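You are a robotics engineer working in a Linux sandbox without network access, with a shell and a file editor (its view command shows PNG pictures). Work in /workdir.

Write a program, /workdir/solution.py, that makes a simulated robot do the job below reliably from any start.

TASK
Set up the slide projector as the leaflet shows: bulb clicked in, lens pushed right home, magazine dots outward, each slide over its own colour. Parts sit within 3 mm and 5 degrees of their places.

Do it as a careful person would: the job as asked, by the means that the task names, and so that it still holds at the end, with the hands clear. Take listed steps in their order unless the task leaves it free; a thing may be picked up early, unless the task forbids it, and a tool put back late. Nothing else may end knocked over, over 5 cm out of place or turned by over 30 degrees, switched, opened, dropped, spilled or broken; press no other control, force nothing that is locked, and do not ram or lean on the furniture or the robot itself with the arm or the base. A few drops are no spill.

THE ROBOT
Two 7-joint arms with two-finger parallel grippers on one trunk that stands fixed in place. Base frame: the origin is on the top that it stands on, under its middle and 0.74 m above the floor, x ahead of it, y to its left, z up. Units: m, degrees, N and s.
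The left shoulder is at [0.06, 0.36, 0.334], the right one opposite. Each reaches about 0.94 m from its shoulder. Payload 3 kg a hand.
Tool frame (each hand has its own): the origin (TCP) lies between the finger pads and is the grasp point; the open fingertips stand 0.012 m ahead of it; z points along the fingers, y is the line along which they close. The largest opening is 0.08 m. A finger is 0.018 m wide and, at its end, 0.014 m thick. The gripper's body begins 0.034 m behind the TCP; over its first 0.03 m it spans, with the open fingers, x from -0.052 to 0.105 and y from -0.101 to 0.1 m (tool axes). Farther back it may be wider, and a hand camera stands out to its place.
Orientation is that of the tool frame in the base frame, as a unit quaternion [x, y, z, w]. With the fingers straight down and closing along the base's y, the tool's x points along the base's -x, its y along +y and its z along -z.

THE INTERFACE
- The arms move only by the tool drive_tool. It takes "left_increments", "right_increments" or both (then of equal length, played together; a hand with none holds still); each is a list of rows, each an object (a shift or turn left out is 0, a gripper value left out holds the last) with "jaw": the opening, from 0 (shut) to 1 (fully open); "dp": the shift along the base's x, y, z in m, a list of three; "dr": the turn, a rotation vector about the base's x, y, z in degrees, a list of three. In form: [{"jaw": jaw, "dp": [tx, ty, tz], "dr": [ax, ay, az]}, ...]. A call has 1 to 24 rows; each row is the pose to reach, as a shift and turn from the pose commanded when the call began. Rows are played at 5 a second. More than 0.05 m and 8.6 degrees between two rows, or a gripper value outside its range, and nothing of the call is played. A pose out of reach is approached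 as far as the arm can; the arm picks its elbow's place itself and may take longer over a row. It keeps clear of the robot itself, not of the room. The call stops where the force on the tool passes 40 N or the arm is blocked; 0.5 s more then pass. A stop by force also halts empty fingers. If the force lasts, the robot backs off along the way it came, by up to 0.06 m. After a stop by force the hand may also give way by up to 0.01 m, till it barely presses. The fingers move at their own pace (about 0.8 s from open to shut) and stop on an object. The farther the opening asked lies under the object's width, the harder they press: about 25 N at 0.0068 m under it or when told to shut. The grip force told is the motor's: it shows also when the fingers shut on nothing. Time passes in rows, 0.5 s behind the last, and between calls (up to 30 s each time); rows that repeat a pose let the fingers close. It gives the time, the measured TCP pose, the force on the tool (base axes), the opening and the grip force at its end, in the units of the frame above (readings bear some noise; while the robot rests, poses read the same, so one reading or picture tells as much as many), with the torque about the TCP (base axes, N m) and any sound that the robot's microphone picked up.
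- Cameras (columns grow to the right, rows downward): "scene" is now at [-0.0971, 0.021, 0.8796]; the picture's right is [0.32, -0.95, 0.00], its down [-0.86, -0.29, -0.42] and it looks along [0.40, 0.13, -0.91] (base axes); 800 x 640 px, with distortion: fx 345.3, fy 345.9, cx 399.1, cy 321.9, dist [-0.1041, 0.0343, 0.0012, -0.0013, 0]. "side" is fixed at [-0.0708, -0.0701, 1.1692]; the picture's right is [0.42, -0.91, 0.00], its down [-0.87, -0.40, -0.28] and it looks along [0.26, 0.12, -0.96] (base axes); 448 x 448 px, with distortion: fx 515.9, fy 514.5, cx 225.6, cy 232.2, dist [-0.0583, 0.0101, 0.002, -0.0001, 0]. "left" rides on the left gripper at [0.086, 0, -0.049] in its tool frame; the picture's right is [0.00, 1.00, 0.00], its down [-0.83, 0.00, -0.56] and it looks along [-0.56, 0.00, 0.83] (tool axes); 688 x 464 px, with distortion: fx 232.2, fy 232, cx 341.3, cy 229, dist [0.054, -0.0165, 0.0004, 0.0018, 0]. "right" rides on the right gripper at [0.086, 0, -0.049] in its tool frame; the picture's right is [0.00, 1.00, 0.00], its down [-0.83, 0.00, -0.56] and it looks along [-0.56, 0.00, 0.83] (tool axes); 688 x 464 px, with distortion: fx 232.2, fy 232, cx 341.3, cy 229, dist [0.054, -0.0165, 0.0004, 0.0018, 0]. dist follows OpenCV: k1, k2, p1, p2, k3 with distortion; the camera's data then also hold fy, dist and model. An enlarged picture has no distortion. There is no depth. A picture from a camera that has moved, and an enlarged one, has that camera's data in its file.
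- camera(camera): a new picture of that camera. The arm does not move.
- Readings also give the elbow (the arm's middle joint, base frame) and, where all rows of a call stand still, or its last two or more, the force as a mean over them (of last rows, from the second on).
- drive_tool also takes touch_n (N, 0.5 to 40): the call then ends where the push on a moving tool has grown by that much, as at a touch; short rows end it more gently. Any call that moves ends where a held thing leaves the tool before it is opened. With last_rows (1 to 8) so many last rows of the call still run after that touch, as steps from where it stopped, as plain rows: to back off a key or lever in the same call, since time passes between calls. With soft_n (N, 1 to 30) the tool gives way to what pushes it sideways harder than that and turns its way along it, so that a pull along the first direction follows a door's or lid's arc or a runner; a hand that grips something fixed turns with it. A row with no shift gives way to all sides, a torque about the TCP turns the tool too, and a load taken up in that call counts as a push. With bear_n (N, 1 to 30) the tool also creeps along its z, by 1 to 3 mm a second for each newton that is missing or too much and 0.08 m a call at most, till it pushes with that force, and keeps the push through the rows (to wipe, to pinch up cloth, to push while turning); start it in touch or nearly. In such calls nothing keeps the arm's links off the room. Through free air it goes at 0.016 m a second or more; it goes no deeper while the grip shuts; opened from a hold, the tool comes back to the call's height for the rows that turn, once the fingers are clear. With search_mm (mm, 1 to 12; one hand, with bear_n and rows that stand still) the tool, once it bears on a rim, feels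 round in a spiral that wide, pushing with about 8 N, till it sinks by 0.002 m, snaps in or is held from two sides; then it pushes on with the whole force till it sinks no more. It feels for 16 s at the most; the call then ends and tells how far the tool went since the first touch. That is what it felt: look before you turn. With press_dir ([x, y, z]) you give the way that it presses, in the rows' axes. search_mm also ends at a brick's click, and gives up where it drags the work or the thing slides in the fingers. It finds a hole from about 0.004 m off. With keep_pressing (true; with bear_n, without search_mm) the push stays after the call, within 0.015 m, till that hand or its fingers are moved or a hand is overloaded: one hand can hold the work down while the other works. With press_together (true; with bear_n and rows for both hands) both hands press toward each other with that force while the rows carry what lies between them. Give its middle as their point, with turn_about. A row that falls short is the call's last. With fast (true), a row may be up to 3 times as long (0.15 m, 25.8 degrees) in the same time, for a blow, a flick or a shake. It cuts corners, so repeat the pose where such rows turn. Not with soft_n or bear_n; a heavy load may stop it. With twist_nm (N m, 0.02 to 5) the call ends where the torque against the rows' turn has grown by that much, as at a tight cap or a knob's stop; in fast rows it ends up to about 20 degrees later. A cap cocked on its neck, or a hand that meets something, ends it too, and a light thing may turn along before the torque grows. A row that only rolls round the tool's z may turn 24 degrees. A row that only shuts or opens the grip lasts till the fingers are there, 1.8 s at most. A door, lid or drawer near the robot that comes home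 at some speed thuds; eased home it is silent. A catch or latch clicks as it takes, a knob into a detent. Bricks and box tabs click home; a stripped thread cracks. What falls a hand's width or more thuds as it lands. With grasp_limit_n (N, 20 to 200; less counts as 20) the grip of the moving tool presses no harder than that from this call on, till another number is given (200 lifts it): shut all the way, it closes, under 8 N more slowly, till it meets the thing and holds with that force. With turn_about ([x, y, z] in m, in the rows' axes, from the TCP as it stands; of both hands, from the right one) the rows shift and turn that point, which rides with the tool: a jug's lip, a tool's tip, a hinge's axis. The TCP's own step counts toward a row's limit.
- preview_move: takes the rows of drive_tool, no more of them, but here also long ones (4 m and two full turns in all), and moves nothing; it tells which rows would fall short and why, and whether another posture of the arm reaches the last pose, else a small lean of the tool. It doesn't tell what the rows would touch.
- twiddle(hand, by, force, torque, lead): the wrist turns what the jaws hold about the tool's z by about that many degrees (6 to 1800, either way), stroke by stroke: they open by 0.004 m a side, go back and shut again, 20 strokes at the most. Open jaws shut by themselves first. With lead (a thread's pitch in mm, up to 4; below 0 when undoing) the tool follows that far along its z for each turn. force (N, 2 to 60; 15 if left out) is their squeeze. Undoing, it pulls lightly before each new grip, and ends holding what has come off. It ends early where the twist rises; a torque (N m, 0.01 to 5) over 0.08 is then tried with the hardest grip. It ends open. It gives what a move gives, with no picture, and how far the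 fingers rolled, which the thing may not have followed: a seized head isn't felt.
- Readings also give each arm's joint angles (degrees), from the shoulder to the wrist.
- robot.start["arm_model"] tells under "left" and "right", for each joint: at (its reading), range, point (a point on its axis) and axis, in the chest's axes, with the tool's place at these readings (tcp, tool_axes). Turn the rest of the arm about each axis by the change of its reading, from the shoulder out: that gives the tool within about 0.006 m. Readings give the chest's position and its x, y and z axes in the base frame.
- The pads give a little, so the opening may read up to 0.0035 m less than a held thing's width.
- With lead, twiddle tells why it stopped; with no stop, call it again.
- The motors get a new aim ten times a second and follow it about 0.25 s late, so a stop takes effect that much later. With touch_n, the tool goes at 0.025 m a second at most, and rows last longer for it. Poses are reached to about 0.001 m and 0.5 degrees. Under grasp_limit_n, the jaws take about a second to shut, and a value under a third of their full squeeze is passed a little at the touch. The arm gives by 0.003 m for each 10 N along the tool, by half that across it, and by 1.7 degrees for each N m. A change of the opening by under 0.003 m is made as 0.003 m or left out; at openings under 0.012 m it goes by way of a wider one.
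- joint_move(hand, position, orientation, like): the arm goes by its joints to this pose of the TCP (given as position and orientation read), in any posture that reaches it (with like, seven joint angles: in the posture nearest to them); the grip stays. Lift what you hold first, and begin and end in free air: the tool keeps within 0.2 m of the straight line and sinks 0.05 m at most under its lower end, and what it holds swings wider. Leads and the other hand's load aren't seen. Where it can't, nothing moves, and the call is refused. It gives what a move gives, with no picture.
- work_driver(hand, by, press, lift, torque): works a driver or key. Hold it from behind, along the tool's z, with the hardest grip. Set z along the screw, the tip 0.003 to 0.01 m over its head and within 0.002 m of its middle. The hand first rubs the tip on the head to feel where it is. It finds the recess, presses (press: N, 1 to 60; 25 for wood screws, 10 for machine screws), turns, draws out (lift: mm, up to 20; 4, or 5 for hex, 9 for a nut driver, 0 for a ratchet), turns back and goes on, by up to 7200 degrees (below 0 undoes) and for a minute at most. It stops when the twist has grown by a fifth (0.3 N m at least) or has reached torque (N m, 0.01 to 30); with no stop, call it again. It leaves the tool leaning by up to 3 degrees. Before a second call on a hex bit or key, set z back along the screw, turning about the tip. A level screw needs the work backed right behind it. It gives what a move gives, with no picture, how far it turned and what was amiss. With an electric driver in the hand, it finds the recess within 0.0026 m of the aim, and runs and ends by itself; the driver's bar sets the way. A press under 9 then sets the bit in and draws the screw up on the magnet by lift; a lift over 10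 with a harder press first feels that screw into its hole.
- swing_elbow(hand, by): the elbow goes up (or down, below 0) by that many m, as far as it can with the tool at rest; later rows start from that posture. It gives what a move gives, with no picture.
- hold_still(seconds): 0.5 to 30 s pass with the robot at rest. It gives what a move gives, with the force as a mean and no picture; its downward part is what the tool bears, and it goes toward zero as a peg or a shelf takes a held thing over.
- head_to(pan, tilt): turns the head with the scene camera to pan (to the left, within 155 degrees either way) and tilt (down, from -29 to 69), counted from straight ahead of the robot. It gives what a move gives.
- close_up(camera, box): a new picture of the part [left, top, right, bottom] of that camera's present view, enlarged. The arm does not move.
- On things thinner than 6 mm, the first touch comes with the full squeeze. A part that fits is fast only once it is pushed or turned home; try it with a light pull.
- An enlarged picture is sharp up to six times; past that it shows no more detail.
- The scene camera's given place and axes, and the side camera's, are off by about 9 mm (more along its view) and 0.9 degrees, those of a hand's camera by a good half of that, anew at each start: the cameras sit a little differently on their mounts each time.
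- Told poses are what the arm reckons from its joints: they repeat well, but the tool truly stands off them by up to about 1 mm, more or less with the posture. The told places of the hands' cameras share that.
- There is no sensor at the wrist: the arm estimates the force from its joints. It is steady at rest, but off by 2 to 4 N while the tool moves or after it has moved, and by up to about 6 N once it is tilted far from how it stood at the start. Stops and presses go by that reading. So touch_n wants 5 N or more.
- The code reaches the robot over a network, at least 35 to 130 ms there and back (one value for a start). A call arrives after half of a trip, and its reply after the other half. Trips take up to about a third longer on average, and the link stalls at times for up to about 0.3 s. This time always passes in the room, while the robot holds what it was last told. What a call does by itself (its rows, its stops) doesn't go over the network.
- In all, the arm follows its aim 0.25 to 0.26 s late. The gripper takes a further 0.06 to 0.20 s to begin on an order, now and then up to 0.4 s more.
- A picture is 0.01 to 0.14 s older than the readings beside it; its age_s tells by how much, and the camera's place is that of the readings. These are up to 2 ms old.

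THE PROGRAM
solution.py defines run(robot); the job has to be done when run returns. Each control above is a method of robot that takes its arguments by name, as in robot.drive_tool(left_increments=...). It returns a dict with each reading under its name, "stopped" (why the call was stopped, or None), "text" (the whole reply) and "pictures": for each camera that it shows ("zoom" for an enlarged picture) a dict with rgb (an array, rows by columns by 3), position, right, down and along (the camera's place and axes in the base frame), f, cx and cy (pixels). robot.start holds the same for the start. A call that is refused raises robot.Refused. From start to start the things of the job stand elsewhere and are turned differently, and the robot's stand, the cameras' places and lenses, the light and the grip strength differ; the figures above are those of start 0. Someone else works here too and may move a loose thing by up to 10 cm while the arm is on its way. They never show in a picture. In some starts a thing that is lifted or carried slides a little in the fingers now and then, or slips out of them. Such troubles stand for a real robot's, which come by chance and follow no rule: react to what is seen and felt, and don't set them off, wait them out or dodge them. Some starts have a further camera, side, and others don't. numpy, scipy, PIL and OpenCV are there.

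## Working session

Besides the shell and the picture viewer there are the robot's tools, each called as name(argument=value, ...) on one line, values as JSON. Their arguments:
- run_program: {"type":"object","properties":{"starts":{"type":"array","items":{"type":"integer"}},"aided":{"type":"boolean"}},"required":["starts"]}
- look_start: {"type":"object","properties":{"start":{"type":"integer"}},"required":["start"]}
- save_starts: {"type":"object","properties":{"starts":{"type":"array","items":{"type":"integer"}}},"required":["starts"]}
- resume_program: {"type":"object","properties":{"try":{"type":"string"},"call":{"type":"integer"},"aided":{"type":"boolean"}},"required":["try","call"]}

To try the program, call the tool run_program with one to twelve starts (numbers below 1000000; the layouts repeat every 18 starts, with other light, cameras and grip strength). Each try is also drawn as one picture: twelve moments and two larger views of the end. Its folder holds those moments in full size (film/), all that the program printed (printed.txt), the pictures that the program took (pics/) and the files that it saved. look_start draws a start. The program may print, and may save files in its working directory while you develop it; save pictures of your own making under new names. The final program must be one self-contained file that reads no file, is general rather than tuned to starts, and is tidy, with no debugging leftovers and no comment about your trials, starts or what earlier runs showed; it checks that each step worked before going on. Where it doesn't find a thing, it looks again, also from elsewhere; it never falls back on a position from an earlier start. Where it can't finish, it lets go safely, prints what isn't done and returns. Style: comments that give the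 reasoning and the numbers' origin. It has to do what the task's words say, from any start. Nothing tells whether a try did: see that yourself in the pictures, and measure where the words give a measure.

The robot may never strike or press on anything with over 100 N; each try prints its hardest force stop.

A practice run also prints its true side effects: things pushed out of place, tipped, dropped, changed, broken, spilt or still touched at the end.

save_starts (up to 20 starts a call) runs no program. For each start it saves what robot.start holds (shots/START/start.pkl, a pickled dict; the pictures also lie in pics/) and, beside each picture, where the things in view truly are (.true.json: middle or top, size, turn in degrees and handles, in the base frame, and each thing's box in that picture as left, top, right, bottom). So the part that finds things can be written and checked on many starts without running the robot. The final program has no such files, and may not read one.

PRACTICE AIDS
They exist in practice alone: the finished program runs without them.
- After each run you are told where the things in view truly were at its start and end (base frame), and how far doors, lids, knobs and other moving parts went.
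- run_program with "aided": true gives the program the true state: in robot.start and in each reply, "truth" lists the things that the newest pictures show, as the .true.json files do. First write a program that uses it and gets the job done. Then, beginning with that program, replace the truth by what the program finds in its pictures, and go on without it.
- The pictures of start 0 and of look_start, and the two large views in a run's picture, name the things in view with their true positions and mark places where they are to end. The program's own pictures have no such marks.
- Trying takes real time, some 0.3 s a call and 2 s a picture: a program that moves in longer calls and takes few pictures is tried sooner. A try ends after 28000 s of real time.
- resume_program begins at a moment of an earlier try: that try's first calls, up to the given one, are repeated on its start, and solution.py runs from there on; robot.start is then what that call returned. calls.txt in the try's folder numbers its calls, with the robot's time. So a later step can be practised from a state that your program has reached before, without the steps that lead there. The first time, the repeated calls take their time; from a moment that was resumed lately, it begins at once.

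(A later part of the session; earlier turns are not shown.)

```bash
cd /workdir && cp solution.py good_v6.py && rm -rf src_v6 && cp -r src src_v6 && cat src/kit.py | sed -n 1,260p
```

```text
# ---------------------------------------------------------------- how each part is held and where it goes
Grip = namedtuple("Grip", "T width cost")  # the tool in the part's frame, and the part's width there
PAD = 0.003  # the pads' middle lies this far ahead of the TCP, and 9 mm behind the fingertips
HAND_EYE = np.array([0.086, 0, -0.049])  # where a hand's camera rides
HALF_TURN = turn("z", 180)
ROUND_ABOUT = [turn("z", angle) for angle in range(0, 360, 12)]
COLOURS = ("red", "white", "blue", "yellow", "green")  # as the leaflet has them, from the projector's back
STEEP = (0, 10, -10, 20, -20, 29, -29, 40, -40, 52, -52)  # the camera meets the table at 30, the rear block at 53


def mm(x=0.0, y=0.0, z=0.0):
    return shift(x / 1000, y / 1000, z / 1000)


def grips(at, closing, approach, width, leans=(0,), cost=0.0, pad=(0, 0)):
    """Grips on this point of a part, either way round, leaning about the closing line.

    The point lies in the pads' middle, or else so many mm off it along the tool's x and z.
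    """
    return [Grip(pose(np.array(at) / 1000, np.column_stack([np.cross(y, approach), y, approach]))
                 @ turn("y", lean) @ mm(-pad[0], 0, -pad[1]) @ shift(z=-PAD), width / 1000, cost + (lean / 40) ** 2)
            for y in (closing, -closing) for lean in leans]


class Part:
    """A thing on the table, with the stances in which it may rest there, the usual one first.

    `least` is the share of its edges that a picture must show: true fits find more, and false ones less.
    `rolls` lists the turns that leave a round part as it was, `alike` those that the edges don't tell.
    `grips` serve to put a part in, `spare` ones only to get it out of a tight place.
    `seat` is its place in the frame of its `home`, and `entry` gives the offsets (mm) by which it gets there.
    `landings` are the poses, relative to the seat, in which it may be let go, each with a cost, and `play` is how
    far (m) the fingers open for that. It may be let go if it stops short by no more than `slack` (m).
    """

    def __init__(self, name, shape, boxes, least=0.5, stances=(SAME,), grips=(), spare=(), rolls=(SAME,),
                 alike=(SAME,), home=None, seat=None, entry=(), landings=None, play=0.008, slack=0.003):
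        self.name, self.shape, self.boxes, self.least = name, shape, boxes, least
        self.stances, self.rolls, self.alike = list(stances), rolls, alike
        self.leans = []  # further stances, for a fallen part
        self.looks = [shape]  # the colours by which a fallen part is sought
        self.jams = [SAME]  # poses, relative to the seat, in which it may stick
        self.twins = []  # turns that leave its outline nearly as it was
        self.grips, self.spare = self.usable(grips), self.usable(spare)
        self.home, self.seat, self.entry, self.play, self.slack = home, seat, entry, play, slack
        self.landings = landings or [(0.0, roll) for roll in rolls]
        self.holder = None  # the hand that holds it, or its home once it is put in
        self.T = None  # its pose, relative to the holder if it has one
        self.grip = None  # by which a hand holds it
        self.level = True  # whether it is known to stand in its usual stance
        self.sure = False  # whether a hand's camera has measured it where it stands
        self.fast = False  # whether it was pushed home
        self.alarms = 0  # how often it has seemed to slip in the present grip
        self.last = None  # where it was last known to be
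        self.decoys = []  # places where it seemed to be, but wasn't

    def seats_with(self, grip):
        return any(grip is other for other in self.grips)

    def rests_with(self, grip):
        """Whether this grip can leave it on the table in its usual stance. If not, it goes from hand to hand."""
        return len(self.rolls) > 1 or grip.T[2, 2] < -0.5

    def edge_on(self):
        return False

    def likeliest(self, guesses, most):
        """The best poses of these (match, pose), but for those where it has been sought in vain twice."""
        return [T for match, T in sorted(guesses, key=lambda guess: -guess[0])
                if match > 0.2 and sum(np.linalg.norm(T[:3, 3] - place) < 0.015 for place in self.decoys) < 2][:most]

    def levelled(self, T, index=0):
        """The pose nearest to T in which it rests in one of its stances."""
        stance = max((self.stances[index] @ same for same in (*self.alike, *self.rolls)), key=lambda S: S[2, :3] @ T[2, :3])
        return shift(*T[:2, 3]) @ turn("z", yaw_of(T @ inv(stance))) @ stance

    def blindness(self, hold):
        """From 0 to 1, how nearly the hand's camera sees only a round part's thick end, which doesn't tell how it leans."""
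        off_axis = np.degrees(np.arccos(unit(apply(hold, HAND_EYE))[2]))
        return max(1 - off_axis / 22, 0) * (len(self.rolls) > 1)

    def usable(self, grips):
        """Those grips in which the hand's body stays clear of it. They cost more if its camera then sees little."""
        boxes, halves = stacked(HAND_BOXES)
        return [grip._replace(cost=grip.cost + 2.5 * self.blindness(grip.T)) for grip in grips
                if box_gap((grip.T @ boxes)[None], halves, *stacked(self.boxes))[0] > 0.003]

    def seated(self, landing):
        """Its pose in its home after this landing; the seat keeps the way round and takes out the lean."""
        return self.seat @ turn("z", round(yaw_of(landing)))


class Plate(Part):
    """A slide or glass. It goes in the way round that it stands in its rack, unless that is hard.

    `glass` is the radius of its glass, if it has one; `by_faces` and `by_edges` are the costs of those grips.
    """

    def __init__(self, name, colour, size, rounding, glass, by_faces, by_edges, **seating):
        thickness, side, self.pitch = size  # the pitch is that of the slots in its rack
        top, leans = side / 2 - 6, (0, 15, -15, 30, -30)  # the fingers' shanks then stay above its neighbours
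        holds = grips((0, 0, top), X, -Z, thickness, leans, by_faces) + grips((0, 0, top - 4), Y, -Z, side, leans, by_edges)
        holds += grips((0, 0, -top), X, Z, thickness, (0,), by_faces + 2)
        spare = []
        for way in (1, -1):
            for slant in np.radians((-12, 0, 12, 24, 36, 48, 60, 72)):
                approach = -np.cos(slant) * Z - np.sin(slant) * way * Y
                holds += grips((0, way * top, top), X, approach, thickness, (0,), by_faces + 2)
            # If it lies flat, the fingertips take its edges just clear of the table.
            for closing, off, lean in itertools.product((Y, Z), (0, 14, -14), (0, 20, -20)):
                spare += grips(way * (1 - thickness / 2) * X + off * np.cross(X, closing), closing, -way * X, side, (lean,),
                               6 + abs(off) / 7 + abs(lean) / 5, (-9 * np.sign(lean), 9))
        # In its rack it stands 4 mm above the table.
        stances = [mm(z=side / 2 + 4), mm(z=thickness / 2) @ turn("y", 90)]
        boxes = [box(-thickness / 2, thickness / 2, -side / 2, side / 2, -side / 2, side / 2)]
        alike = [flip @ turn("x", angle) for flip in (SAME, HALF_TURN) for angle in range(0, 360, 90 if glass else 180)]
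        super().__init__(name, plate_shape(colour, thickness, side, rounding, glass), boxes, 0.5, stances, holds, spare,
                         alike=alike, landings=[(0.0, SAME), (6.0, HALF_TURN)], play=0.005, slack=0.004, **seating)
        self.leans = [mm(z=side / 2 * np.cos(np.radians(lean)) + 4) @ turn("y", lean) for lean in (30, 60)]
        self.leans += [mm(z=side / 2 + 11) @ turn("x", swing) for swing in (20, 45)]  # dropped back askew into its rack
        self.jams += [mm(z=10) @ turn("x", swing) for swing in (20, -20, 45, -45, 70, -70)]

    def seats_with(self, grip):
        return True

    def rests_with(self, grip):
        return False

    def edge_on(self):
        """Whether a hand holds it by its faces."""
        return self.holder in OTHER and abs(self.T[1, 0]) > 0.9


def make_bulb(projector):
    """It lies on the table and has to stand in the socket, so the fingers come from its top or across its glass."""
    holds = (grips((0, 0, 14), Y, -Z, 28) + grips((2, 0, 5), Y, -X, 28, (0, 12, -12, 25, -25, 45, -45), 1)
             + grips((4, 0, 12), Y, -X, 28, (52, -52), 2))
    spare = [grip for z, width, cost in ((16, 28, 3), (-5, 28, 3), (-17, 25, 5))
             for grip in grips((3, 0, z), Y, -X, width, STEEP, cost)]
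    spare += [grip for x in (0, 5, -5) for grip in grips(O, Z, -X, 57, (0,), 3, (x, 5))]  # by its two ends
    return Part("bulb", bulb_shape(), [box(-14, 14, -14, 14, -17.6, 28.5), box(-8, 8, -8, 8, -28.5, -17.6)], 0.42,
                [mm(z=14) @ turn("y", -90), mm(z=36.6)], holds, spare, rolls=ROUND_ABOUT,
                home=projector, seat=mm(SOCKET_X, AXIS_Y, 87.3), entry=[(0, 0, 45), (0, 0, 16)])


def make_cover(projector):
    """It is held by its handle, or by a wall if it has toppled. Both its ends have the port for the light."""
    holds = (grips((0, 0, 89), Y, -Z, 14) + grips((0, 0, 92), Y, -Z, 14, (15, -15, 30, -30), 0.5)
             + grips((0, 0, 89), X, -Z, 50, (0,), 1.5))
    spare = grips((0, 0, 92), X, -Z, 50, (15, -15, 30, -30), 3)
    for way in (1, -1):
        spare += grips((0, way * 38.5, 7), Y, Z, 3, (0, 25, -25), 5)
        spare += grips((way * 60.5, 0, 7), X, Z, 3, (0, 25, -25, 45, -45), 6)
        spare += grips((0, way * 2, 90), X, unit((0, -2 * way, -1)), 50, (0,), 4)
    cover = Part("cover", cover_shape(), [box(-62, 62, -40, 40, 0, 78), box(-25, 25, -7, 7, 78, 96)], 0.5,
                 [SAME, mm(z=40) @ turn("x", 90), mm(z=62) @ turn("y", 90)], holds, spare, alike=(SAME, HALF_TURN),
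                 home=projector, seat=mm(-55, AXIS_Y, 50), entry=[(0, 0, 90), (0, 0, 74)],
                 landings=[(0.0, SAME), (0.0, HALF_TURN)])
    cover.leans = [mm(z=87.5) @ turn("x", 151)]  # upside down, it tips over on its handle
    cover.looks.append(hood_shape())
    cover.twins = [mm(z=39) @ turn("x", angle) @ mm(z=-39) for angle in (90, 180, 270)]
    return cover


def make_lens(projector):
    """It is held by its thick end, since the 40 mm of the thin one go into the barrel."""
    lens = Part("lens", lens_shape(), [box(-18, 18, -18, 18, -36, 4), box(-23, 23, -23, 23, 4, 36)], 0.46,
                [mm(z=23) @ turn("y", -90)], grips((2, 0, 21), Y, -X, 46, (0, 15, -15, 30, -30, 45, -45)),
                grips((2, 0, -15), Y, -X, 36, STEEP, 3) + grips((2, 0, 0), Z, -X, 72, (0,), 4), rolls=ROUND_ABOUT,
                home=projector, seat=mm(74, AXIS_Y, AXIS_Z) @ turn("y", 90), entry=[(48, 0, 45), (48, 0, 0), (44, 0, 0)])
    lens.leans = [mm(z=36), mm(z=36) @ turn("x", 180)]
    return lens


def make_magazine(projector):
    """The cover stands in the way of the hand's body, so the magazine lands on its outer edge, leaning outward."""
    holds = grips((33, 0, 24), Y, -Z, 58, (0, 10, -10)) + grips((-25, 0, 22), Y, -Z, 58, (0, 25, -25), 3)
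    spare = [grip for x in (0, 30, -30) for grip in grips((x, 0, 20), Y, -Z, 58, (0, 20, -20, 40, -40), 3)]
    spare += [grip._replace(T=turn("x", lean) @ mm(0, 24 * np.sin(np.radians(lean))) @ grip.T)
              for lean in (8, -8) for x in (33, -33) for grip in grips((x, 0, 24), Y, -Z, 58, (0,), 6)]
    for x in (22, -22):  # if it lies upside down or on a side
        spare += grips((x, 0, 8), Y, Z, 58, (0, 20, -20), 6)
        spare += grips((x, 19, 14), Z, -Y, 28, (0, 20, -20), 6) + grips((x, -19, 14), Z, Y, 28, (0, 20, -20), 6)
    magazine = Part("magazine", magazine_shape(), [box(-59, 59, -29, 29, 0, 28)], 0.4,
                    [SAME, mm(z=28) @ turn("x", 180), mm(z=29) @ turn("x", 90), mm(z=59) @ turn("y", 90)], holds, spare,
                    alike=(SAME, HALF_TURN), home=projector, seat=mm(0, TRAY_Y, 50), entry=[(0, 0, 60), (0, 0, 15)],
                    landings=[(lean / 8, mm(0, -28.6) @ turn("x", lean) @ mm(0, 29)) for lean in (7, 9, 11)], play=0.009)
    magazine.jams += [mm(0, way * 7, 5.5) @ turn("x", way * 11) for way in (1, -1)]  # with one side on the tray's rim
    return magazine


def make_kit():
    """All the things by name, the easiest to tell first, and the parts in the leaflet's order."""
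    projector = Part("projector", projector_shape(), PROJECTOR_BOXES, 0.33)
    bulb, cover, lens, magazine = (make(projector) for make in (make_bulb, make_cover, make_lens, make_magazine))
    condenser, heat_filter = (
        Plate(name, colour, (thickness, 52, 44), rounding=0.8, glass=20, by_faces=2, by_edges=0,
              home=projector, seat=mm(x, AXIS_Y, AXIS_Z), entry=[(0, 0, 68), (0, 0, 31)])
        for name, colour, thickness, x in (("condenser", "grey", 10, CONDENSER_X), ("heat filter", "jade", 5, FILTER_X)))
    red, white, blue, yellow, green = slides = [
        Plate(colour + " slide", colour, (3, 50, 36), rounding=1, glass=0, by_faces=0, by_edges=6,
              home=magazine, seat=mm(PITCH * (k - 2), 0, 29), entry=[(0, 0, 70), (0, 0, 29)])
        for k, colour in enumerate(COLOURS)]
    slope = np.degrees(np.arctan2(265, 148.5))
    leaflet = Part("leaflet", leaflet_shape(), placed(mm(0, -96.5) @ turn("x", slope), [box(-210, 210, 0, 304, -25, 3)])
                   + [box(-210, 210, -40, 100, 0, 95), box(-210, 210, 10, 100, 0, 190), box(-210, 210, 45, 100, 0, 268)])
    block = Part("lamp block", block_shape(), [box(-30, 30, -30, 30, 0, 19)])
    things = [leaflet, projector, cover, magazine, lens, red, blue, yellow, green, heat_filter, white, condenser, bulb, block]
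    return {part.name: part for part in things}, [bulb, condenser, heat_filter, cover, lens, magazine, *slides]
```

```bash
cd /workdir && grep -n "force on the tool\|40 N" runs/060_start510/calls.txt | head; head -5 runs/060_start510/calls.txt | cut -c1-300; wc runs/060_start510/calls.txt; ls runs/060_start510/pics | head -5; ls runs/060_start510/pics | wc -l
```

```text
1 1.8 s joint_move
2 3.3 s joint_move
3 5.3 s joint_move
4 7.0 s joint_move
5 8.7 s joint_move
  706  2824 15904 runs/060_start510/calls.txt
000_left.json
000_left.png
000_right.json
000_right.png
000_scene.json
282
```

```bash
cd /workdir && cat src/job.py
```

```text
# ---------------------------------------------------------------- doing the job
TOUCH = 8  # N; twice the error of the force reading, and half of what shoves the projector along the table
CLICK = (22, 32)  # N; the bulb's socket takes it at some 15, and no push fit needs over 30
DOTS = np.array([[PITCH * (k - 2), -29.3, 17.5] for k in range(5)]) / 1000  # their middles, in the magazine's frame


class Job(Scout):
    allotted = False  # whether the dots of the magazine in its tray have been read

    def move(self, hand, poses, step=0.02, **options):
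        trouble = self.rig.glide(hand, poses, step, **options)
        if trouble:
            raise Setback(f"the {hand} hand didn't get there: {trouble}")

    def withdraw(self, hand):
        """Draw the open fingers straight back, slowly at first; where the arm can't follow that, lift them off."""
        rig, tool = self.rig, self.rig.tool(hand)
        rig.glide(hand, [tool @ shift(z=-back) for back in (0.003, 0.008, 0.015, 0.025, HOVER)])
        if apart(rig.tool(hand), tool)[0] < CLEAR - 0.01:
            rig.glide(hand, [shift(z=up) @ rig.tool(hand) for up in (0.005, 0.015, CLEAR)], 0.01, touch_n=TOUCH)

    def grasp(self, hand, part, T, grip, visit):
        """From the visit's first pose, close the fingers on the part, which was seen at T."""
        rig = self.rig
        hold, opening = visit.choice
        tool = T @ hold
        try:
            self.move(hand, [tool @ shift(z=-0.06)])
            if isinstance(part, Plate) and abs(hold[0, 2]) > 0.9:
                # Beside a plate that lies flat, the fingertips feel for the ground and stay just clear of it.
                self.move(hand, [tool @ shift(z=-0.004)], 0.005, touch_n=TOUCH)
                if rig.glide(hand, [tool @ shift(z=0.008)], 0.0007, touch_n=TOUCH):
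                    hold = hold @ shift(z=(inv(tool) @ rig.tool(hand))[2, 3] - 0.0005)
            if rig.glide(hand, [T @ hold], 0.005, touch_n=TOUCH):
                self.snags.append(T @ hold)
                raise Setback(f"something is in the way of the fingers at the {part.name}")
            rig.jaws(hand, 0)
            if not self.fills(hand, grip):
                rig.jaws(hand, opening)
                raise Setback(f"the fingers missed the {part.name}")
        except Setback:
            rig.glide(hand, [tool @ shift(z=-HOVER)], 0.01)
            part.sure = False
            raise
        self.failures.pop()
        part.holder, part.T, part.grip, part.fast, part.alarms = hand, inv(hold), grip, False, 0

    def fills(self, hand, grip):
        """Whether the opening fits this grip. The pads give by up to 3.5 mm (on a slide, by one); a long part may lie askew."""
        return max(grip.width - 0.004, 0.001) < self.rig.width(hand) < 1.04 * grip.width + 0.002

    def pick(self, part, aside=False):
        rig = self.rig
        self.empty_hands()
        for _ in range(6):
            _, hand, grip, visit = self.plan_pick(part, aside=aside)
            if hand is None:
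                self.clear_way(part)
                continue
            self.park(OTHER[hand])
            self.visit(hand, visit, visit.choice[1])
            before = self.where(part)
            self.find(hand, part)
            distance, angle = apart(before, self.where(part))
            if distance < 0.006 and angle < 5 and self.has_room(hand, part, *visit.choice):
                break
            self.failures.pop()
        else:
            raise Setback(f"no hand gets at the {part.name}")
        # A part that is in its seat, or on the way in, comes out the way it went in.
        home, mouth = self.where(part.home), np.array(part.entry[-1]) / 1000
        offset = (inv(home) @ self.where(part) - part.seat)[:3, 3]
        inside = np.linalg.norm(np.cross(offset, unit(mouth))) < 0.008 and 0 < (mouth - offset) @ unit(mouth) < 0.08
        out = home[:3, :3] @ unit(mouth) * ((mouth - offset) @ unit(mouth)) if inside else 0.006 * Z
        self.grasp(hand, part, self.where(part), grip, visit)
        part.sure = part.level or not isinstance(part, Plate)  # an edge-on look tells enough only of a plate that stood level
        self.move(hand, [shift(*way) @ rig.tool(hand) for way in (0.002 * unit(out), out, out + 0.054 * Z)], 0.01)

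    def empty_hands(self):
        for hand in OTHER:
            for part in self.load(hand):
                self.set_down(part)

    def has_room(self, hand, part, hold, opening):
        """Whether the way to this hold is still free, once the things close to it have been measured too."""
        tool = self.where(part) @ hold
        boxes, halves = stacked(hand_boxes(opening))
        boxes = np.array(sampled([tool @ shift(z=-HOVER), tool]))[:, None] @ boxes

        def gap(other):
            return box_gap(boxes, halves, *stacked(placed(self.where(other), other.boxes))).min()

        others = [other for other in self.known() if other is not part and other.holder not in OTHER]
        for other in others:
            if other.holder is None and not other.sure and gap(other) < 0.012:
                self.refine(hand, other)
        return all(gap(other) > 0 for other in others)

    def clear_way(self, part):
        """Where there is no room to take a part, set aside a neighbour whose turn is still to come, or else draw the part out."""
        if self.next_part() is not part:
            raise Hitch(f"the {part.name} has to wait for room")
        others = [other for other in self.steps if other is not part and other.holder is None and not isinstance(other, Plate)]
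        for other in sorted(others, key=lambda other: apart(other.T, self.where(part))[0])[:2]:
            if self.plan_pick(part, [other])[1] and self.plan_pick(other, aside=True)[1]:
                self.pick(other, aside=True)
                self.check_hold(other)
                return self.set_down(other)
        self.drag(part)

    def drag(self, part):
        """Slide a part along the table, with the shut fingertips bearing lightly on it."""
        rig, (hand, visit) = self.rig, self.plan_drag(part)
        if visit.poses is None:
            raise Setback(f"no hand has room to take the {part.name}")
        move, tool, before = visit.choice, visit.poses[1], self.where(part)
        self.dead_ends.append(before[:2, 3])
        self.park(OTHER[hand])
        rig.jaws(hand, 0)
        self.visit(hand, visit)
        self.find(hand, part)
        if apart(before, self.where(part))[0] > 0.006:
            return
        try:
            self.move(hand, [tool @ shift(z=-0.015)], 0.005, touch_n=TOUCH)
            if not rig.glide(hand, [tool @ shift(z=0.008)], 0.001, touch_n=TOUCH):
                raise Setback(f"the fingertips don't meet the {part.name}")
            start = rig.tool(hand)
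            rig.glide(hand, [move @ start], 0.0065, bear_n=TOUCH, press_dir=[0, 0, -1], touch_n=2.5 * TOUCH)
            part.T = shift(*(rig.tool(hand) - start)[:2, 3]) @ part.T
        finally:
            part.level = part.sure = False
            self.withdraw(hand)
        self.inspect(part)

    def check_hold(self, part):
        """See how the part lies in the fingers. It can slide between the pads, and swing about their line."""
        hand = part.holder
        self.rig.rest()
        if self.rig.width(hand) < 0.001:
            self.lose(part)
            raise Setback(f"the {part.name} has slipped out")
        if part.edge_on():
            return
        tool, T = self.rig.tool(hand), self.where(part)
        sighting = self.measure(self.picture(hand, part, 0.008), part, [0.002, 0.0003, 0.002, 1, 3, 1], 0.005, tool)
        if part.blindness(inv(part.T)):
            aside = np.cross(sighting.T[:3, 3] - T[:3, 3], unit(T[:3, 3] - apply(tool, HAND_EYE)))
            part.sure &= shows(part, sighting) and np.linalg.norm(aside) < 0.0015
            return
        if sighting.found < part.least + 0.12:
            pads = tool @ shift(z=PAD)
            swings = [pads @ turn("y", angle) @ inv(pads) @ T for angle in (0, 12, -12, 25, -25, 40, -40, 55, -55, 75, -75)]
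            wider = self.climb(self.picture(hand, part, 0.025), part, swings, [0.005, 0.0005, 0.005, 2, 8, 2], 0.01, 0.00025,
                               lambda sighting: sighting.found * min(sighting.share, 0.6), 15, pads)[1]
            sighting = wider if wider.found > 1.5 * sighting.found else sighting  # among so many poses, chance does more
        if not shows(part, sighting):
            part.grip = part.grip._replace(cost=np.inf)
            raise Hitch(f"the {part.name} has slipped")
        distance, angle = apart(sighting.T, T)
        if distance > 0.0012 or angle > 1.7:  # less than that is the fit's own scatter
            self.note(part, sighting.T, hand)
        part.sure = not part.blindness(inv(part.T))

    def end_shows(self, plate):
        """Whether a plate that stands edge-on to the hand's camera ends where it should."""
        shot, T = self.picture(plate.holder, plate, 0.008), self.where(plate)
        tips = apply(T, SIGNS * plate.boxes[0][1] * [0, 1, 1])
        tip = tips[np.argmin(shot.project(tips)[:, 1])]
        beyond = unit(np.cross(shot.pose[:3, 0], tip - shot.eye))
        along = np.arange(-0.005, 0.004, 0.0002)
        shown = shot.sample(shot.channels, shot.project(tip + along[:, None] * beyond))
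        # The end is the first sharp step in colour. It measures 0.2 at least, and the edge of a shadow under 0.1.
        steps = np.linalg.norm((shown[4:] - shown[:-4]) * [0.4, 1, 1], axis=1)
        ended = steps > np.clip(0.55 * steps.max(), 0.1, 0.2)
        if not shot.sees(tip[None], self.screens(tip, plate))[0] or not (ended.any() or plate.level):
            return True
        end = along[2 + np.argmax(ended) + np.argmax(steps[np.argmax(ended):][:5])]
        # Its corner is rounded by 0.2 mm; what the other hand has measured may be off by a further millimetre.
        return abs(end + 0.0002) < (0.0013 if plate.level else 0.0021)

    def show_side(self, part):
        """Where a part stands edge-on or end-on to its holder's camera, only the other one sees how it lies."""
        hand, side = part.holder, np.sign(FOOT[part.holder][1])
        # The fingers point toward the other arm or ahead, one above the other.
        ways = [(dip / 25, [shift(x, side * 0.05, 0.22) @ turn("z", yaw) @ turn("y", 90 + dip) @ turn("z", roll)], None)
                for x in (0.32, 0.42) for yaw in (0, -45 * side, -90 * side) for dip in (10, 25, 40) for roll in (90, -90)]
        visit = self.best_visit(self.space(hand), ways, self.hull(hand))
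        if visit.poses is None:
            raise Setback(f"the {part.name} can't be held up")
        self.park(OTHER[hand])
        self.visit(hand, visit)
        T, pads = self.where(part), self.rig.tool(hand) @ shift(z=PAD)
        viewer = self.view(corners(placed(T, part.boxes)), np.sign(pads[2, 1]) * pads[:3, 1], 0.18, part)
        swings = [pads @ turn("y", angle) @ inv(pads) @ T for angle in (0, 15, -15, 30, -30)]
        sighting = self.climb(self.picture(viewer, part, 0.02), part, swings, [0.005, 0.001, 0.005, 1, 8, 1], 0.012, 0.00025,
                              lambda sighting: sighting.found * min(sighting.share, 0.8), 10, pads)[1]
        if sighting.share < 0.5 or not shows(part, sighting):
            raise Hitch(f"the {viewer} hand doesn't see the {part.name}")
        self.failures.pop()
        self.note(part, sighting.T, hand)
        part.sure = True

    def set_down(self, part):
        rig, hand = self.rig, part.holder
        visit = self.plan_rest(part)
        if visit.poses is None:
            raise Setback(f"there is no room to set the {part.name} down")
        self.park(OTHER[hand])
        self.visit(hand, visit)
        low = visit.poses[-1]
        if not rig.glide(hand, [shift(z=0.008) @ low], 0.004, touch_n=TOUCH):
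            rig.glide(hand, [shift(z=-0.026) @ low], 0.0015, touch_n=TOUCH)
        self.failures.pop()
        rig.jaws(hand, rig.width(hand) + 0.012)
        self.note(part, visit.choice, None)
        part.level = part.sure = False
        self.withdraw(hand)
        self.find(hand, part)

    def hand_over(self, part, grip, give, take):
        rig, giver, taker = self.rig, part.holder, OTHER[part.holder]
        self.park(taker)
        self.visit(giver, give)
        self.check_hold(part)
        self.visit(taker, take, take.choice[1])
        sighting = self.measure(self.picture(taker, part, 0.005), part, [0.0015] * 3 + [1.5] * 3, 0.005)
        if not shows(part, sighting) or sighting.found < part.least + 0.12:  # so close and in free air, a true fit is a good one
            raise Hitch(f"the {taker} hand doesn't see the {part.name}")
        width = part.grip.width
        self.grasp(taker, part, sighting.T, grip, take)
        self.failures.pop()
        rig.jaws(giver, width + 0.008)
        self.withdraw(giver)

    def check_home(self, hand, part, near):
        """Measure the part's home anew, as a whole or near the seat, which is what the hand has to hit."""
        home = part.home
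        around = placed(pose(part.seat[:3, 3]), [box(-70, 70, -70, 70, -35, 10)]) if near else home.boxes
        shot = self.rig.shot(hand, corners(placed(self.where(home), around)))
        spread, reach = ([0.001, 0.001, 0.0005, 0.1, 0.1, 0.2], 0.003) if near else ([0.003, 0.003, 0.0007, 0.1, 0.1, 1], 0.007)
        sighting = self.measure(shot, home, spread, reach, seeds=range(3))
        if sighting.share > 0.1 and sighting.found > home.least:
            self.note(home, sighting.T, home.holder)
        elif sighting.share > 0.1 and not near:
            home.sure = False
            raise Setback(f"the {home.name} isn't where it was")

    def push_home(self, hand, part, landing, feel):
        """From the mouth of its seat, ease the part in until it touches. Gives whether that was at the end."""
        rig = self.rig
        *_, near, seated = self.entry_poses(part, landing, part.T)
        way, depth = unit(seated[:3, 3] - near[:3, 3]), apart(seated, near)[0]

        def short():
            return (seated[:3, 3] - rig.tool(hand)[:3, 3]) @ way

        def astray():
            return np.linalg.norm(np.cross(seated[:3, 3] - rig.tool(hand)[:3, 3], way))

        def push(distance, step, force):
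            return rig.glide(hand, [shift(*way * distance) @ rig.tool(hand)], step, touch_n=force)

        rig.sounds.clear()
        if not rig.glide(hand, [near, near, shift(*way * -0.004) @ seated], 0.003, touch_n=TOUCH):
            push(0.012, 0.001, TOUCH)
        if feel and short() > part.slack and rig.width(hand) > 0.001:
            rig.do("drive_tool", **{hand + "_increments": [{"dp": [0, 0, 0]}] * 2},
                   bear_n=TOUCH, search_mm=4, press_dir=way.tolist())
            if short() < depth - 0.008 and astray() < 0.005:
                push(short() + 0.008, 0.001, TOUCH)
        for force in CLICK if part.name == "bulb" and short() < 0.009 and astray() < 0.005 else ():  # its base is 11 mm long
            if "snap" not in rig.sounds:
                push(0.014, 0.001, force)
        if astray() < 0.005 and ("snap" in rig.sounds if part.name == "bulb" else short() < part.slack):
            return True
        rig.glide(hand, [shift(*way * (short() - depth)) @ rig.tool(hand)], 0.005)
        return False

    def put_in(self, part, visit):
        rig, hand, landing = self.rig, part.holder, visit.choice
        self.park(OTHER[hand])
        self.visit(hand, visit)
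        self.check_hold(part)
        self.check_home(hand, part, False)
        way = self.entry_poses(part, landing, part.T)[:-1]
        self.move(hand, way, 0.005, touch_n=TOUCH)
        edge_on = part.edge_on()
        try:
            for feel in (False, True):
                self.check_hold(part)
                # After the other hand has looked twice, the touch may decide.
                if not part.sure or edge_on and part.alarms < 2 and not self.end_shows(part):
                    part.alarms += 1
                    raise Hitch(f"the {part.name} seems to have slipped")
                self.check_home(hand, part, True)
                if self.push_home(hand, part, landing, feel):
                    break
            else:
                raise Setback(f"the {part.name} doesn't go in")
        except Setback:
            rig.glide(hand, way[::-1], 0.01)
            raise
        self.failures.pop()
        rig.jaws(hand, part.grip.width + part.play)
        part.holder, part.T = part.home, part.seated(landing)
        part.fast, part.level, part.sure = True, False, False
        self.withdraw(hand)
        self.check_home(hand, part, True)
        if edge_on:
            self.inspect(part)
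        else:
            sighting = self.measure(self.picture(hand, part, 0.006), part, [0.002] * 3 + [2] * 3, 0.006)
            if not shows(part, sighting):
                raise Setback(f"the {part.name} doesn't show in its place")
            self.note(part, sighting.T, part.home)
        if not self.sits_home(part):
            raise Setback(f"the {part.name} isn't right home")

    def sits_home(self, part):
        """Whether a part, as just measured, is in its seat; then it counts as put in.

        The seat holds a part true, so the bounds only allow for the measuring. The bulb has to have clicked.
        """
        seen = inv(self.where(part.home)) @ self.where(part)
        seat = min((part.seated(landing) for _, landing in part.landings), key=lambda T: apart(T, seen)[1])
        distance, angle = apart(seat, seen)
        part.sure = distance < 0.0035 and angle < 8 and (part.fast or part.name != "bulb")
        if part.sure:
            part.holder, part.T, part.level = part.home, seat, True
        return part.sure

    def read_dots(self, magazine):
        """The colours along the side of the magazine that is taken for its front, or None if it is bare."""
        T = self.where(magazine)
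        hand = self.view(apply(T, DOTS), -T[:3, 1], 0.2, magazine)
        self.find(hand, magazine)
        shot = self.picture(hand, magazine, 0.03)
        dots = shot.project(apply(self.where(magazine), DOTS[:, None] + 0.003 * SIGNS * [1, 0, 1]))
        # Shade dims and tints all the dots alike, so only their differences count.
        shown = shot.sample(Colours(shot).channels, dots).mean(1)
        shown -= shown.mean(0)
        if shown[:, 1].std() < 0.25:  # in warmth the dots scatter by 0.8, a bare side by 0.02
            return None
        return max(itertools.permutations(COLOURS), key=lambda order: (shown * [PAINTS[colour][:3] for colour in order]).sum())

    def face_dots(self, magazine):
        """The magazine's two sides differ only by the dots; look until they have been seen."""
        bare = []
        for _ in range(2):
            try:
                if self.read_dots(magazine):
                    return
                bare.append(magazine.T)
            except Setback:
                if magazine.T is None:
                    raise
            magazine.T = magazine.T @ HALF_TURN
        if bare:
            magazine.T = bare[-1] @ HALF_TURN  # the side that can't be seen

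    def install(self, part):
        """Take a part and put it in, with changes of grip if need be."""
        if not part.home.sure:
            self.inspect(part.home)
        if part.holder not in OTHER and not (part.level and part.holder is None):
            if not part.sure:
                self.inspect(part)
            if self.sits_home(part):
                return
        if part.name == "magazine" and part.holder is None:
            self.face_dots(part)
        for changes in range(6):
            if part.holder not in OTHER:
                self.pick(part)
            self.check_hold(part)
            if not part.sure:
                self.show_side(part)
            visit = self.seat_visit(part.holder, part, part.T, part.grip.width) if part.seats_with(part.grip) else NOWHERE
            bearable = visit.cost - 3 * changes  # each change of grip makes the next one less welcome
            rests = part.rests_with(part.grip)
            if bearable > (RELAY_COST if rests else HANDOVER_COST + 3):
                cost, *meeting = [np.inf] if rests else self.plan_handover(part)
                if cost + HANDOVER_COST < bearable:
                    self.hand_over(part, *meeting)
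                    continue
                if visit.poses is None or rests:
                    self.set_down(part)
                    continue
            return self.put_in(part, visit)
        raise Setback(f"no hand can put the {part.name} in")

    def allot_slots(self, magazine):
        """Read the dots of the magazine in its tray; each slide belongs over its own colour."""
        order = self.read_dots(magazine)
        if order is None:
            magazine.T, magazine.sure = magazine.T @ HALF_TURN, False
            raise Setback("the magazine's dots don't face outward")
        for dot, colour in zip(DOTS, order):
            self.kit[colour + " slide"].seat[0, 3] = dot[0]
        self.allotted = True

    def recover(self, undisturbed):
        """See what the hands still hold, and where everything else is."""
        rig = self.rig
        rig.rest()
        for hand in OTHER:
            for part in self.load(hand):
                part.level = part.sure = False
                if rig.width(hand) < 0.001:
                    self.lose(part)
        # A survey takes the hands out past the table's edge, which is no place for a load if it can be helped.
        if not (undisturbed and any(self.load(hand) for hand in OTHER)):
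            self.survey()
            # The head may be wrong about what has fallen, which would spoil the plans for the other parts too.
            for part in self.todo():
                if part.holder is None and part.last is not None and not (part.level or part.sure):
                    self.inspect(part)
        if any(part.holder in OTHER and part.grip.cost == np.inf for part in self.steps):
            self.empty_hands()

    def todo(self):
        return [part for part in self.steps if not (part.holder is part.home and part.sure)]

    def next_part(self):
        """The leaflet leaves the slides' order free, so one that is easy to get at goes first."""
        todo = self.todo()
        if todo[0].home.name != "magazine":
            return todo[0]
        for part in todo:
            if part.holder is not None:
                return part
        costs = []
        for part in todo:
            costs.append(min(self.plan_pick(part)[0], 1000 + part.level))  # with no room for any, a fallen one is to blame
            if costs[-1] < 10:
                break
        return todo[int(np.argmin(costs))]

    def prepare(self):
        """Get the arms out of the head's view, over whatever may stand there, and align the hands' cameras."""
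        self.unseen = [box(420, 800, -500, 500, 0, 268), box(50, 650, -700, 700, 0, 120)]
        self.park_both()
        for hand in OTHER:
            if not self.rig.calibrate(hand):
                raise Setback(f"the {hand} camera doesn't make out the fingers")
        self.rig.do("head_to", pan=0, tilt=66)

    def work(self, undisturbed):
        """Go on from whatever state things are in, until a last look from the head finds nothing amiss."""
        magazine = self.kit["magazine"]
        if self.table is None:
            self.prepare()
        for _ in range(3):
            self.recover(undisturbed)
            if not self.todo():
                return
            while self.todo():
                if magazine in self.todo():
                    self.allotted = False
                if self.todo()[0].home is magazine and not self.allotted:
                    self.allot_slots(magazine)
                self.install(self.next_part())

    def run(self):
        """Give up only after a dozen setbacks with no step gained."""
        setbacks, least, undisturbed = 0, len(self.steps), False
        while setbacks < 12:
            try:
                self.work(undisturbed)
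                break
            except Setback as setback:
                print(f"Setback: {setback}.")
                setbacks = setbacks + 1 if len(self.todo()) >= least else 1
                least = min(least, len(self.todo()))
                undisturbed = isinstance(setback, Hitch) and setbacks < 5
        for leave in (self.empty_hands, self.park_both):
            try:
                leave()
            except Setback as setback:
                print(f"Setback: {setback}.")
        left = ", ".join(part.name for part in self.todo())
        print(f"Not done: {left}." if left else "The projector is set up.")


def run(robot):
    Job(Rig(robot)).run()
```

```bash
cd /workdir && grep -n "^[A-Z_, ]* = " src/parts.py | head -30; sed -n 1,400p runs/060_start510/calls.txt | awk '{printf "%s:%s:%s ", $1,$2,$4} END{print ""}' | fold -w 200 | sed -n 14,45p
```

```text
5:X, Y, Z = np.eye(3)
6:O = np.zeros(3)
7:DARK, COOL = (-1, 0, 0), (0, -1, 0)  # tones, against the wood
34:AXIS_Y, AXIS_Z = 42, 84  # the projector's optical axis, in its frame: x toward the lens, z up from the table
35:SOCKET_X, CONDENSER_X, FILTER_X, TRAY_Y = -93, -54, -18, -54
36:PITCH = 22  # of the magazine's slots and dots
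37:WINDOW = (17.3, 11.5)  # half the width and height of a slide's picture
76:PROJECTOR_BOXES = ([box(-125, 125, -95, 95, 0, 50), box(-113, 3, 6, 78, 50, 58), box(-106, -80, 29, 55, 58, 70),
:199.6:hold_still 137:199.6:close_up 138:201.6:drive_tool 139:203.6:joint_move 140:203.7:preview_move 141:204.8:hold_still 142:204.8:close_up 143:206.0:drive_tool 144:209.2:drive_tool 145:210.3:drive_
tool 146:212.5:drive_tool 147:213.7:hold_still 148:213.7:close_up 149:215.3:joint_move 150:217.3:joint_move 151:218.3:joint_move 152:218.3:preview_move 153:219.5:hold_still 154:219.5:close_up 155:220.
0:close_up 156:222.6:drive_tool 157:223.8:hold_still 158:223.8:close_up 159:224.3:close_up 160:230.3:drive_tool 161:231.3:drive_tool 162:233.5:drive_tool 163:235.2:drive_tool 164:237.1:drive_tool 165:
238.2:hold_still 166:238.3:close_up 167:239.0:close_up 168:242.4:joint_move 169:244.1:joint_move 170:246.6:joint_move 171:247.9:drive_tool 172:249.1:hold_still 173:249.1:close_up 174:251.3:drive_tool 
175:253.2:joint_move 176:255.3:joint_move 177:255.4:preview_move 178:256.5:hold_still 179:256.6:close_up 180:257.2:close_up 181:258.1:drive_tool 182:260.8:drive_tool 183:262.5:drive_tool 184:263.7:hol
d_still 185:265.9:joint_move 186:268.0:joint_move 187:269.2:hold_still 188:269.2:close_up 189:269.3:close_up 190:269.4:close_up 191:269.4:close_up 192:278.1:joint_move 193:279.9:joint_move 194:281.2:d
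rive_tool 195:282.4:hold_still 196:282.4:close_up 197:285.3:drive_tool 198:287.1:joint_move 199:288.8:joint_move 200:290.5:joint_move 201:291.7:joint_move 202:291.7:preview_move 203:292.9:hold_still 2
04:292.9:close_up 205:293.4:close_up 206:294.4:drive_tool 207:297.6:drive_tool 208:299.0:drive_tool 209:301.1:drive_tool 210:302.3:hold_still 211:302.3:close_up 212:302.7:close_up 213:310.3:joint_move
 214:311.6:joint_move 215:313.4:joint_move 216:314.6:hold_still 217:316.9:joint_move 218:318.1:hold_still 219:318.1:close_up 220:318.2:close_up 221:318.3:close_up 222:318.4:close_up 223:320.6:close_up
 224:324.6:joint_move 225:326.4:joint_move 226:328.4:joint_move 227:328.4:preview_move 228:331.6:drive_tool 229:333.9:drive_tool 230:335.0:drive_tool 231:337.0:drive_tool 232:338.1:hold_still 233:338.
2:close_up 234:341.7:joint_move 235:344.3:joint_move 236:346.1:joint_move 237:348.1:joint_move 238:350.6:joint_move 239:352.4:joint_move 240:353.9:drive_tool 241:354.0:preview_move 242:355.1:hold_stil
l 243:355.2:close_up 244:356.2:drive_tool 245:359.3:drive_tool 246:361.2:drive_tool 247:363.4:drive_tool 248:364.5:hold_still 249:364.6:close_up 250:366.2:joint_move 251:368.1:joint_move 252:370.0:joi
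nt_move 253:371.9:joint_move 254:373.7:joint_move 255:374.6:joint_move 256:374.7:preview_move 257:375.8:hold_still 258:375.9:close_up 259:376.2:close_up 260:379.7:drive_tool 261:380.8:hold_still 262:3
80.9:close_up 263:381.3:close_up 264:385.5:drive_tool 265:387.6:drive_tool 266:388.8:drive_tool 267:390.8:drive_tool 268:391.9:hold_still 269:392.0:close_up 270:392.6:close_up 271:395.6:joint_move 272
:397.7:joint_move 273:399.7:joint_move 274:401.5:joint_move 275:403.3:joint_move 276:404.5:drive_tool 277:405.6:hold_still 278:405.7:close_up 279:406.4:close_up 280:408.5:joint_move 281:410.4:joint_mo
ve 282:412.3:joint_move 283:414.2:joint_move 284:415.3:hold_still 285:415.4:close_up 286:416.3:close_up 287:418.4:drive_tool 288:420.5:joint_move 289:420.6:preview_move 290:421.7:hold_still 291:421.8:
close_up 292:423.1:drive_tool 293:426.2:drive_tool 294:427.9:drive_tool 295:430.1:drive_tool 296:431.2:hold_still 297:431.2:close_up 298:434.8:joint_move 299:436.9:joint_move 300:439.7:joint_move 301:
441.0:joint_move 302:441.1:preview_move 303:444.4:drive_tool 304:446.3:drive_tool 305:447.5:drive_tool 306:450.2:drive_tool 307:451.4:hold_still 308:451.4:close_up 309:453.9:joint_move 310:455.8:joint
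_move 311:457.8:joint_move 312:459.7:joint_move 313:462.8:joint_move 314:463.9:drive_tool 315:464.0:preview_move 316:465.1:hold_still 317:465.1:close_up 318:466.4:drive_tool 319:469.7:drive_tool 320:4
71.1:drive_tool 321:473.2:drive_tool 322:474.4:hold_still 323:474.4:close_up 324:476.4:joint_move 325:478.1:joint_move 326:479.7:joint_move 327:480.8:joint_move 328:480.8:preview_move 329:482.0:hold_s
till 330:482.0:close_up 331:482.8:close_up 332:485.9:drive_tool 333:487.1:hold_still 334:487.1:close_up 335:487.7:close_up 336:489.9:drive_tool 337:492.4:drive_tool 338:493.6:drive_tool 339:495.6:driv
e_tool 340:496.7:hold_still 341:496.8:close_up 342:497.4:close_up 343:500.9:joint_move 344:503.5:joint_move 345:505.4:joint_move 346:507.4:joint_move 347:508.5:drive_tool 348:509.7:hold_still 349:509.
7:close_up 350:510.8:close_up 351:516.3:joint_move 352:518.3:joint_move 353:520.6:drive_tool 354:522.3:joint_move 355:524.0:joint_move 356:529.4:drive_tool 357:533.7:drive_tool 358:533.8:preview_move 
359:534.9:hold_still 360:535.0:close_up 361:535.4:close_up 362:536.5:drive_tool 363:539.5:drive_tool 364:540.9:drive_tool 365:543.1:drive_tool 366:544.2:hold_still 367:546.1:joint_move 368:547.8:joint
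_move 369:548.8:joint_move 370:548.8:preview_move 371:550.0:hold_still 372:550.0:close_up 373:553.1:drive_tool 374:554.2:hold_still 375:554.2:close_up 376:554.3:close_up 377:557.4:drive_tool 378:560.0
:drive_tool 379:561.4:drive_tool 380:563.4:drive_tool 381:564.5:hold_still 382:564.5:close_up 383:566.0:joint_move 384:568.1:joint_move 385:570.9:joint_move 386:572.9:joint_move 387:574.7:joint_move 3
88:576.5:joint_move 389:577.7:hold_still 390:577.7:close_up 391:589.0:drive_tool 392:591.4:joint_move 393:592.8:joint_move 394:592.8:preview_move 395:594.0:hold_still 396:594.0:close_up 397:594.5:clos
e_up 398:595.5:drive_tool 399:598.7:drive_tool 400:599.9:drive_tool 
```

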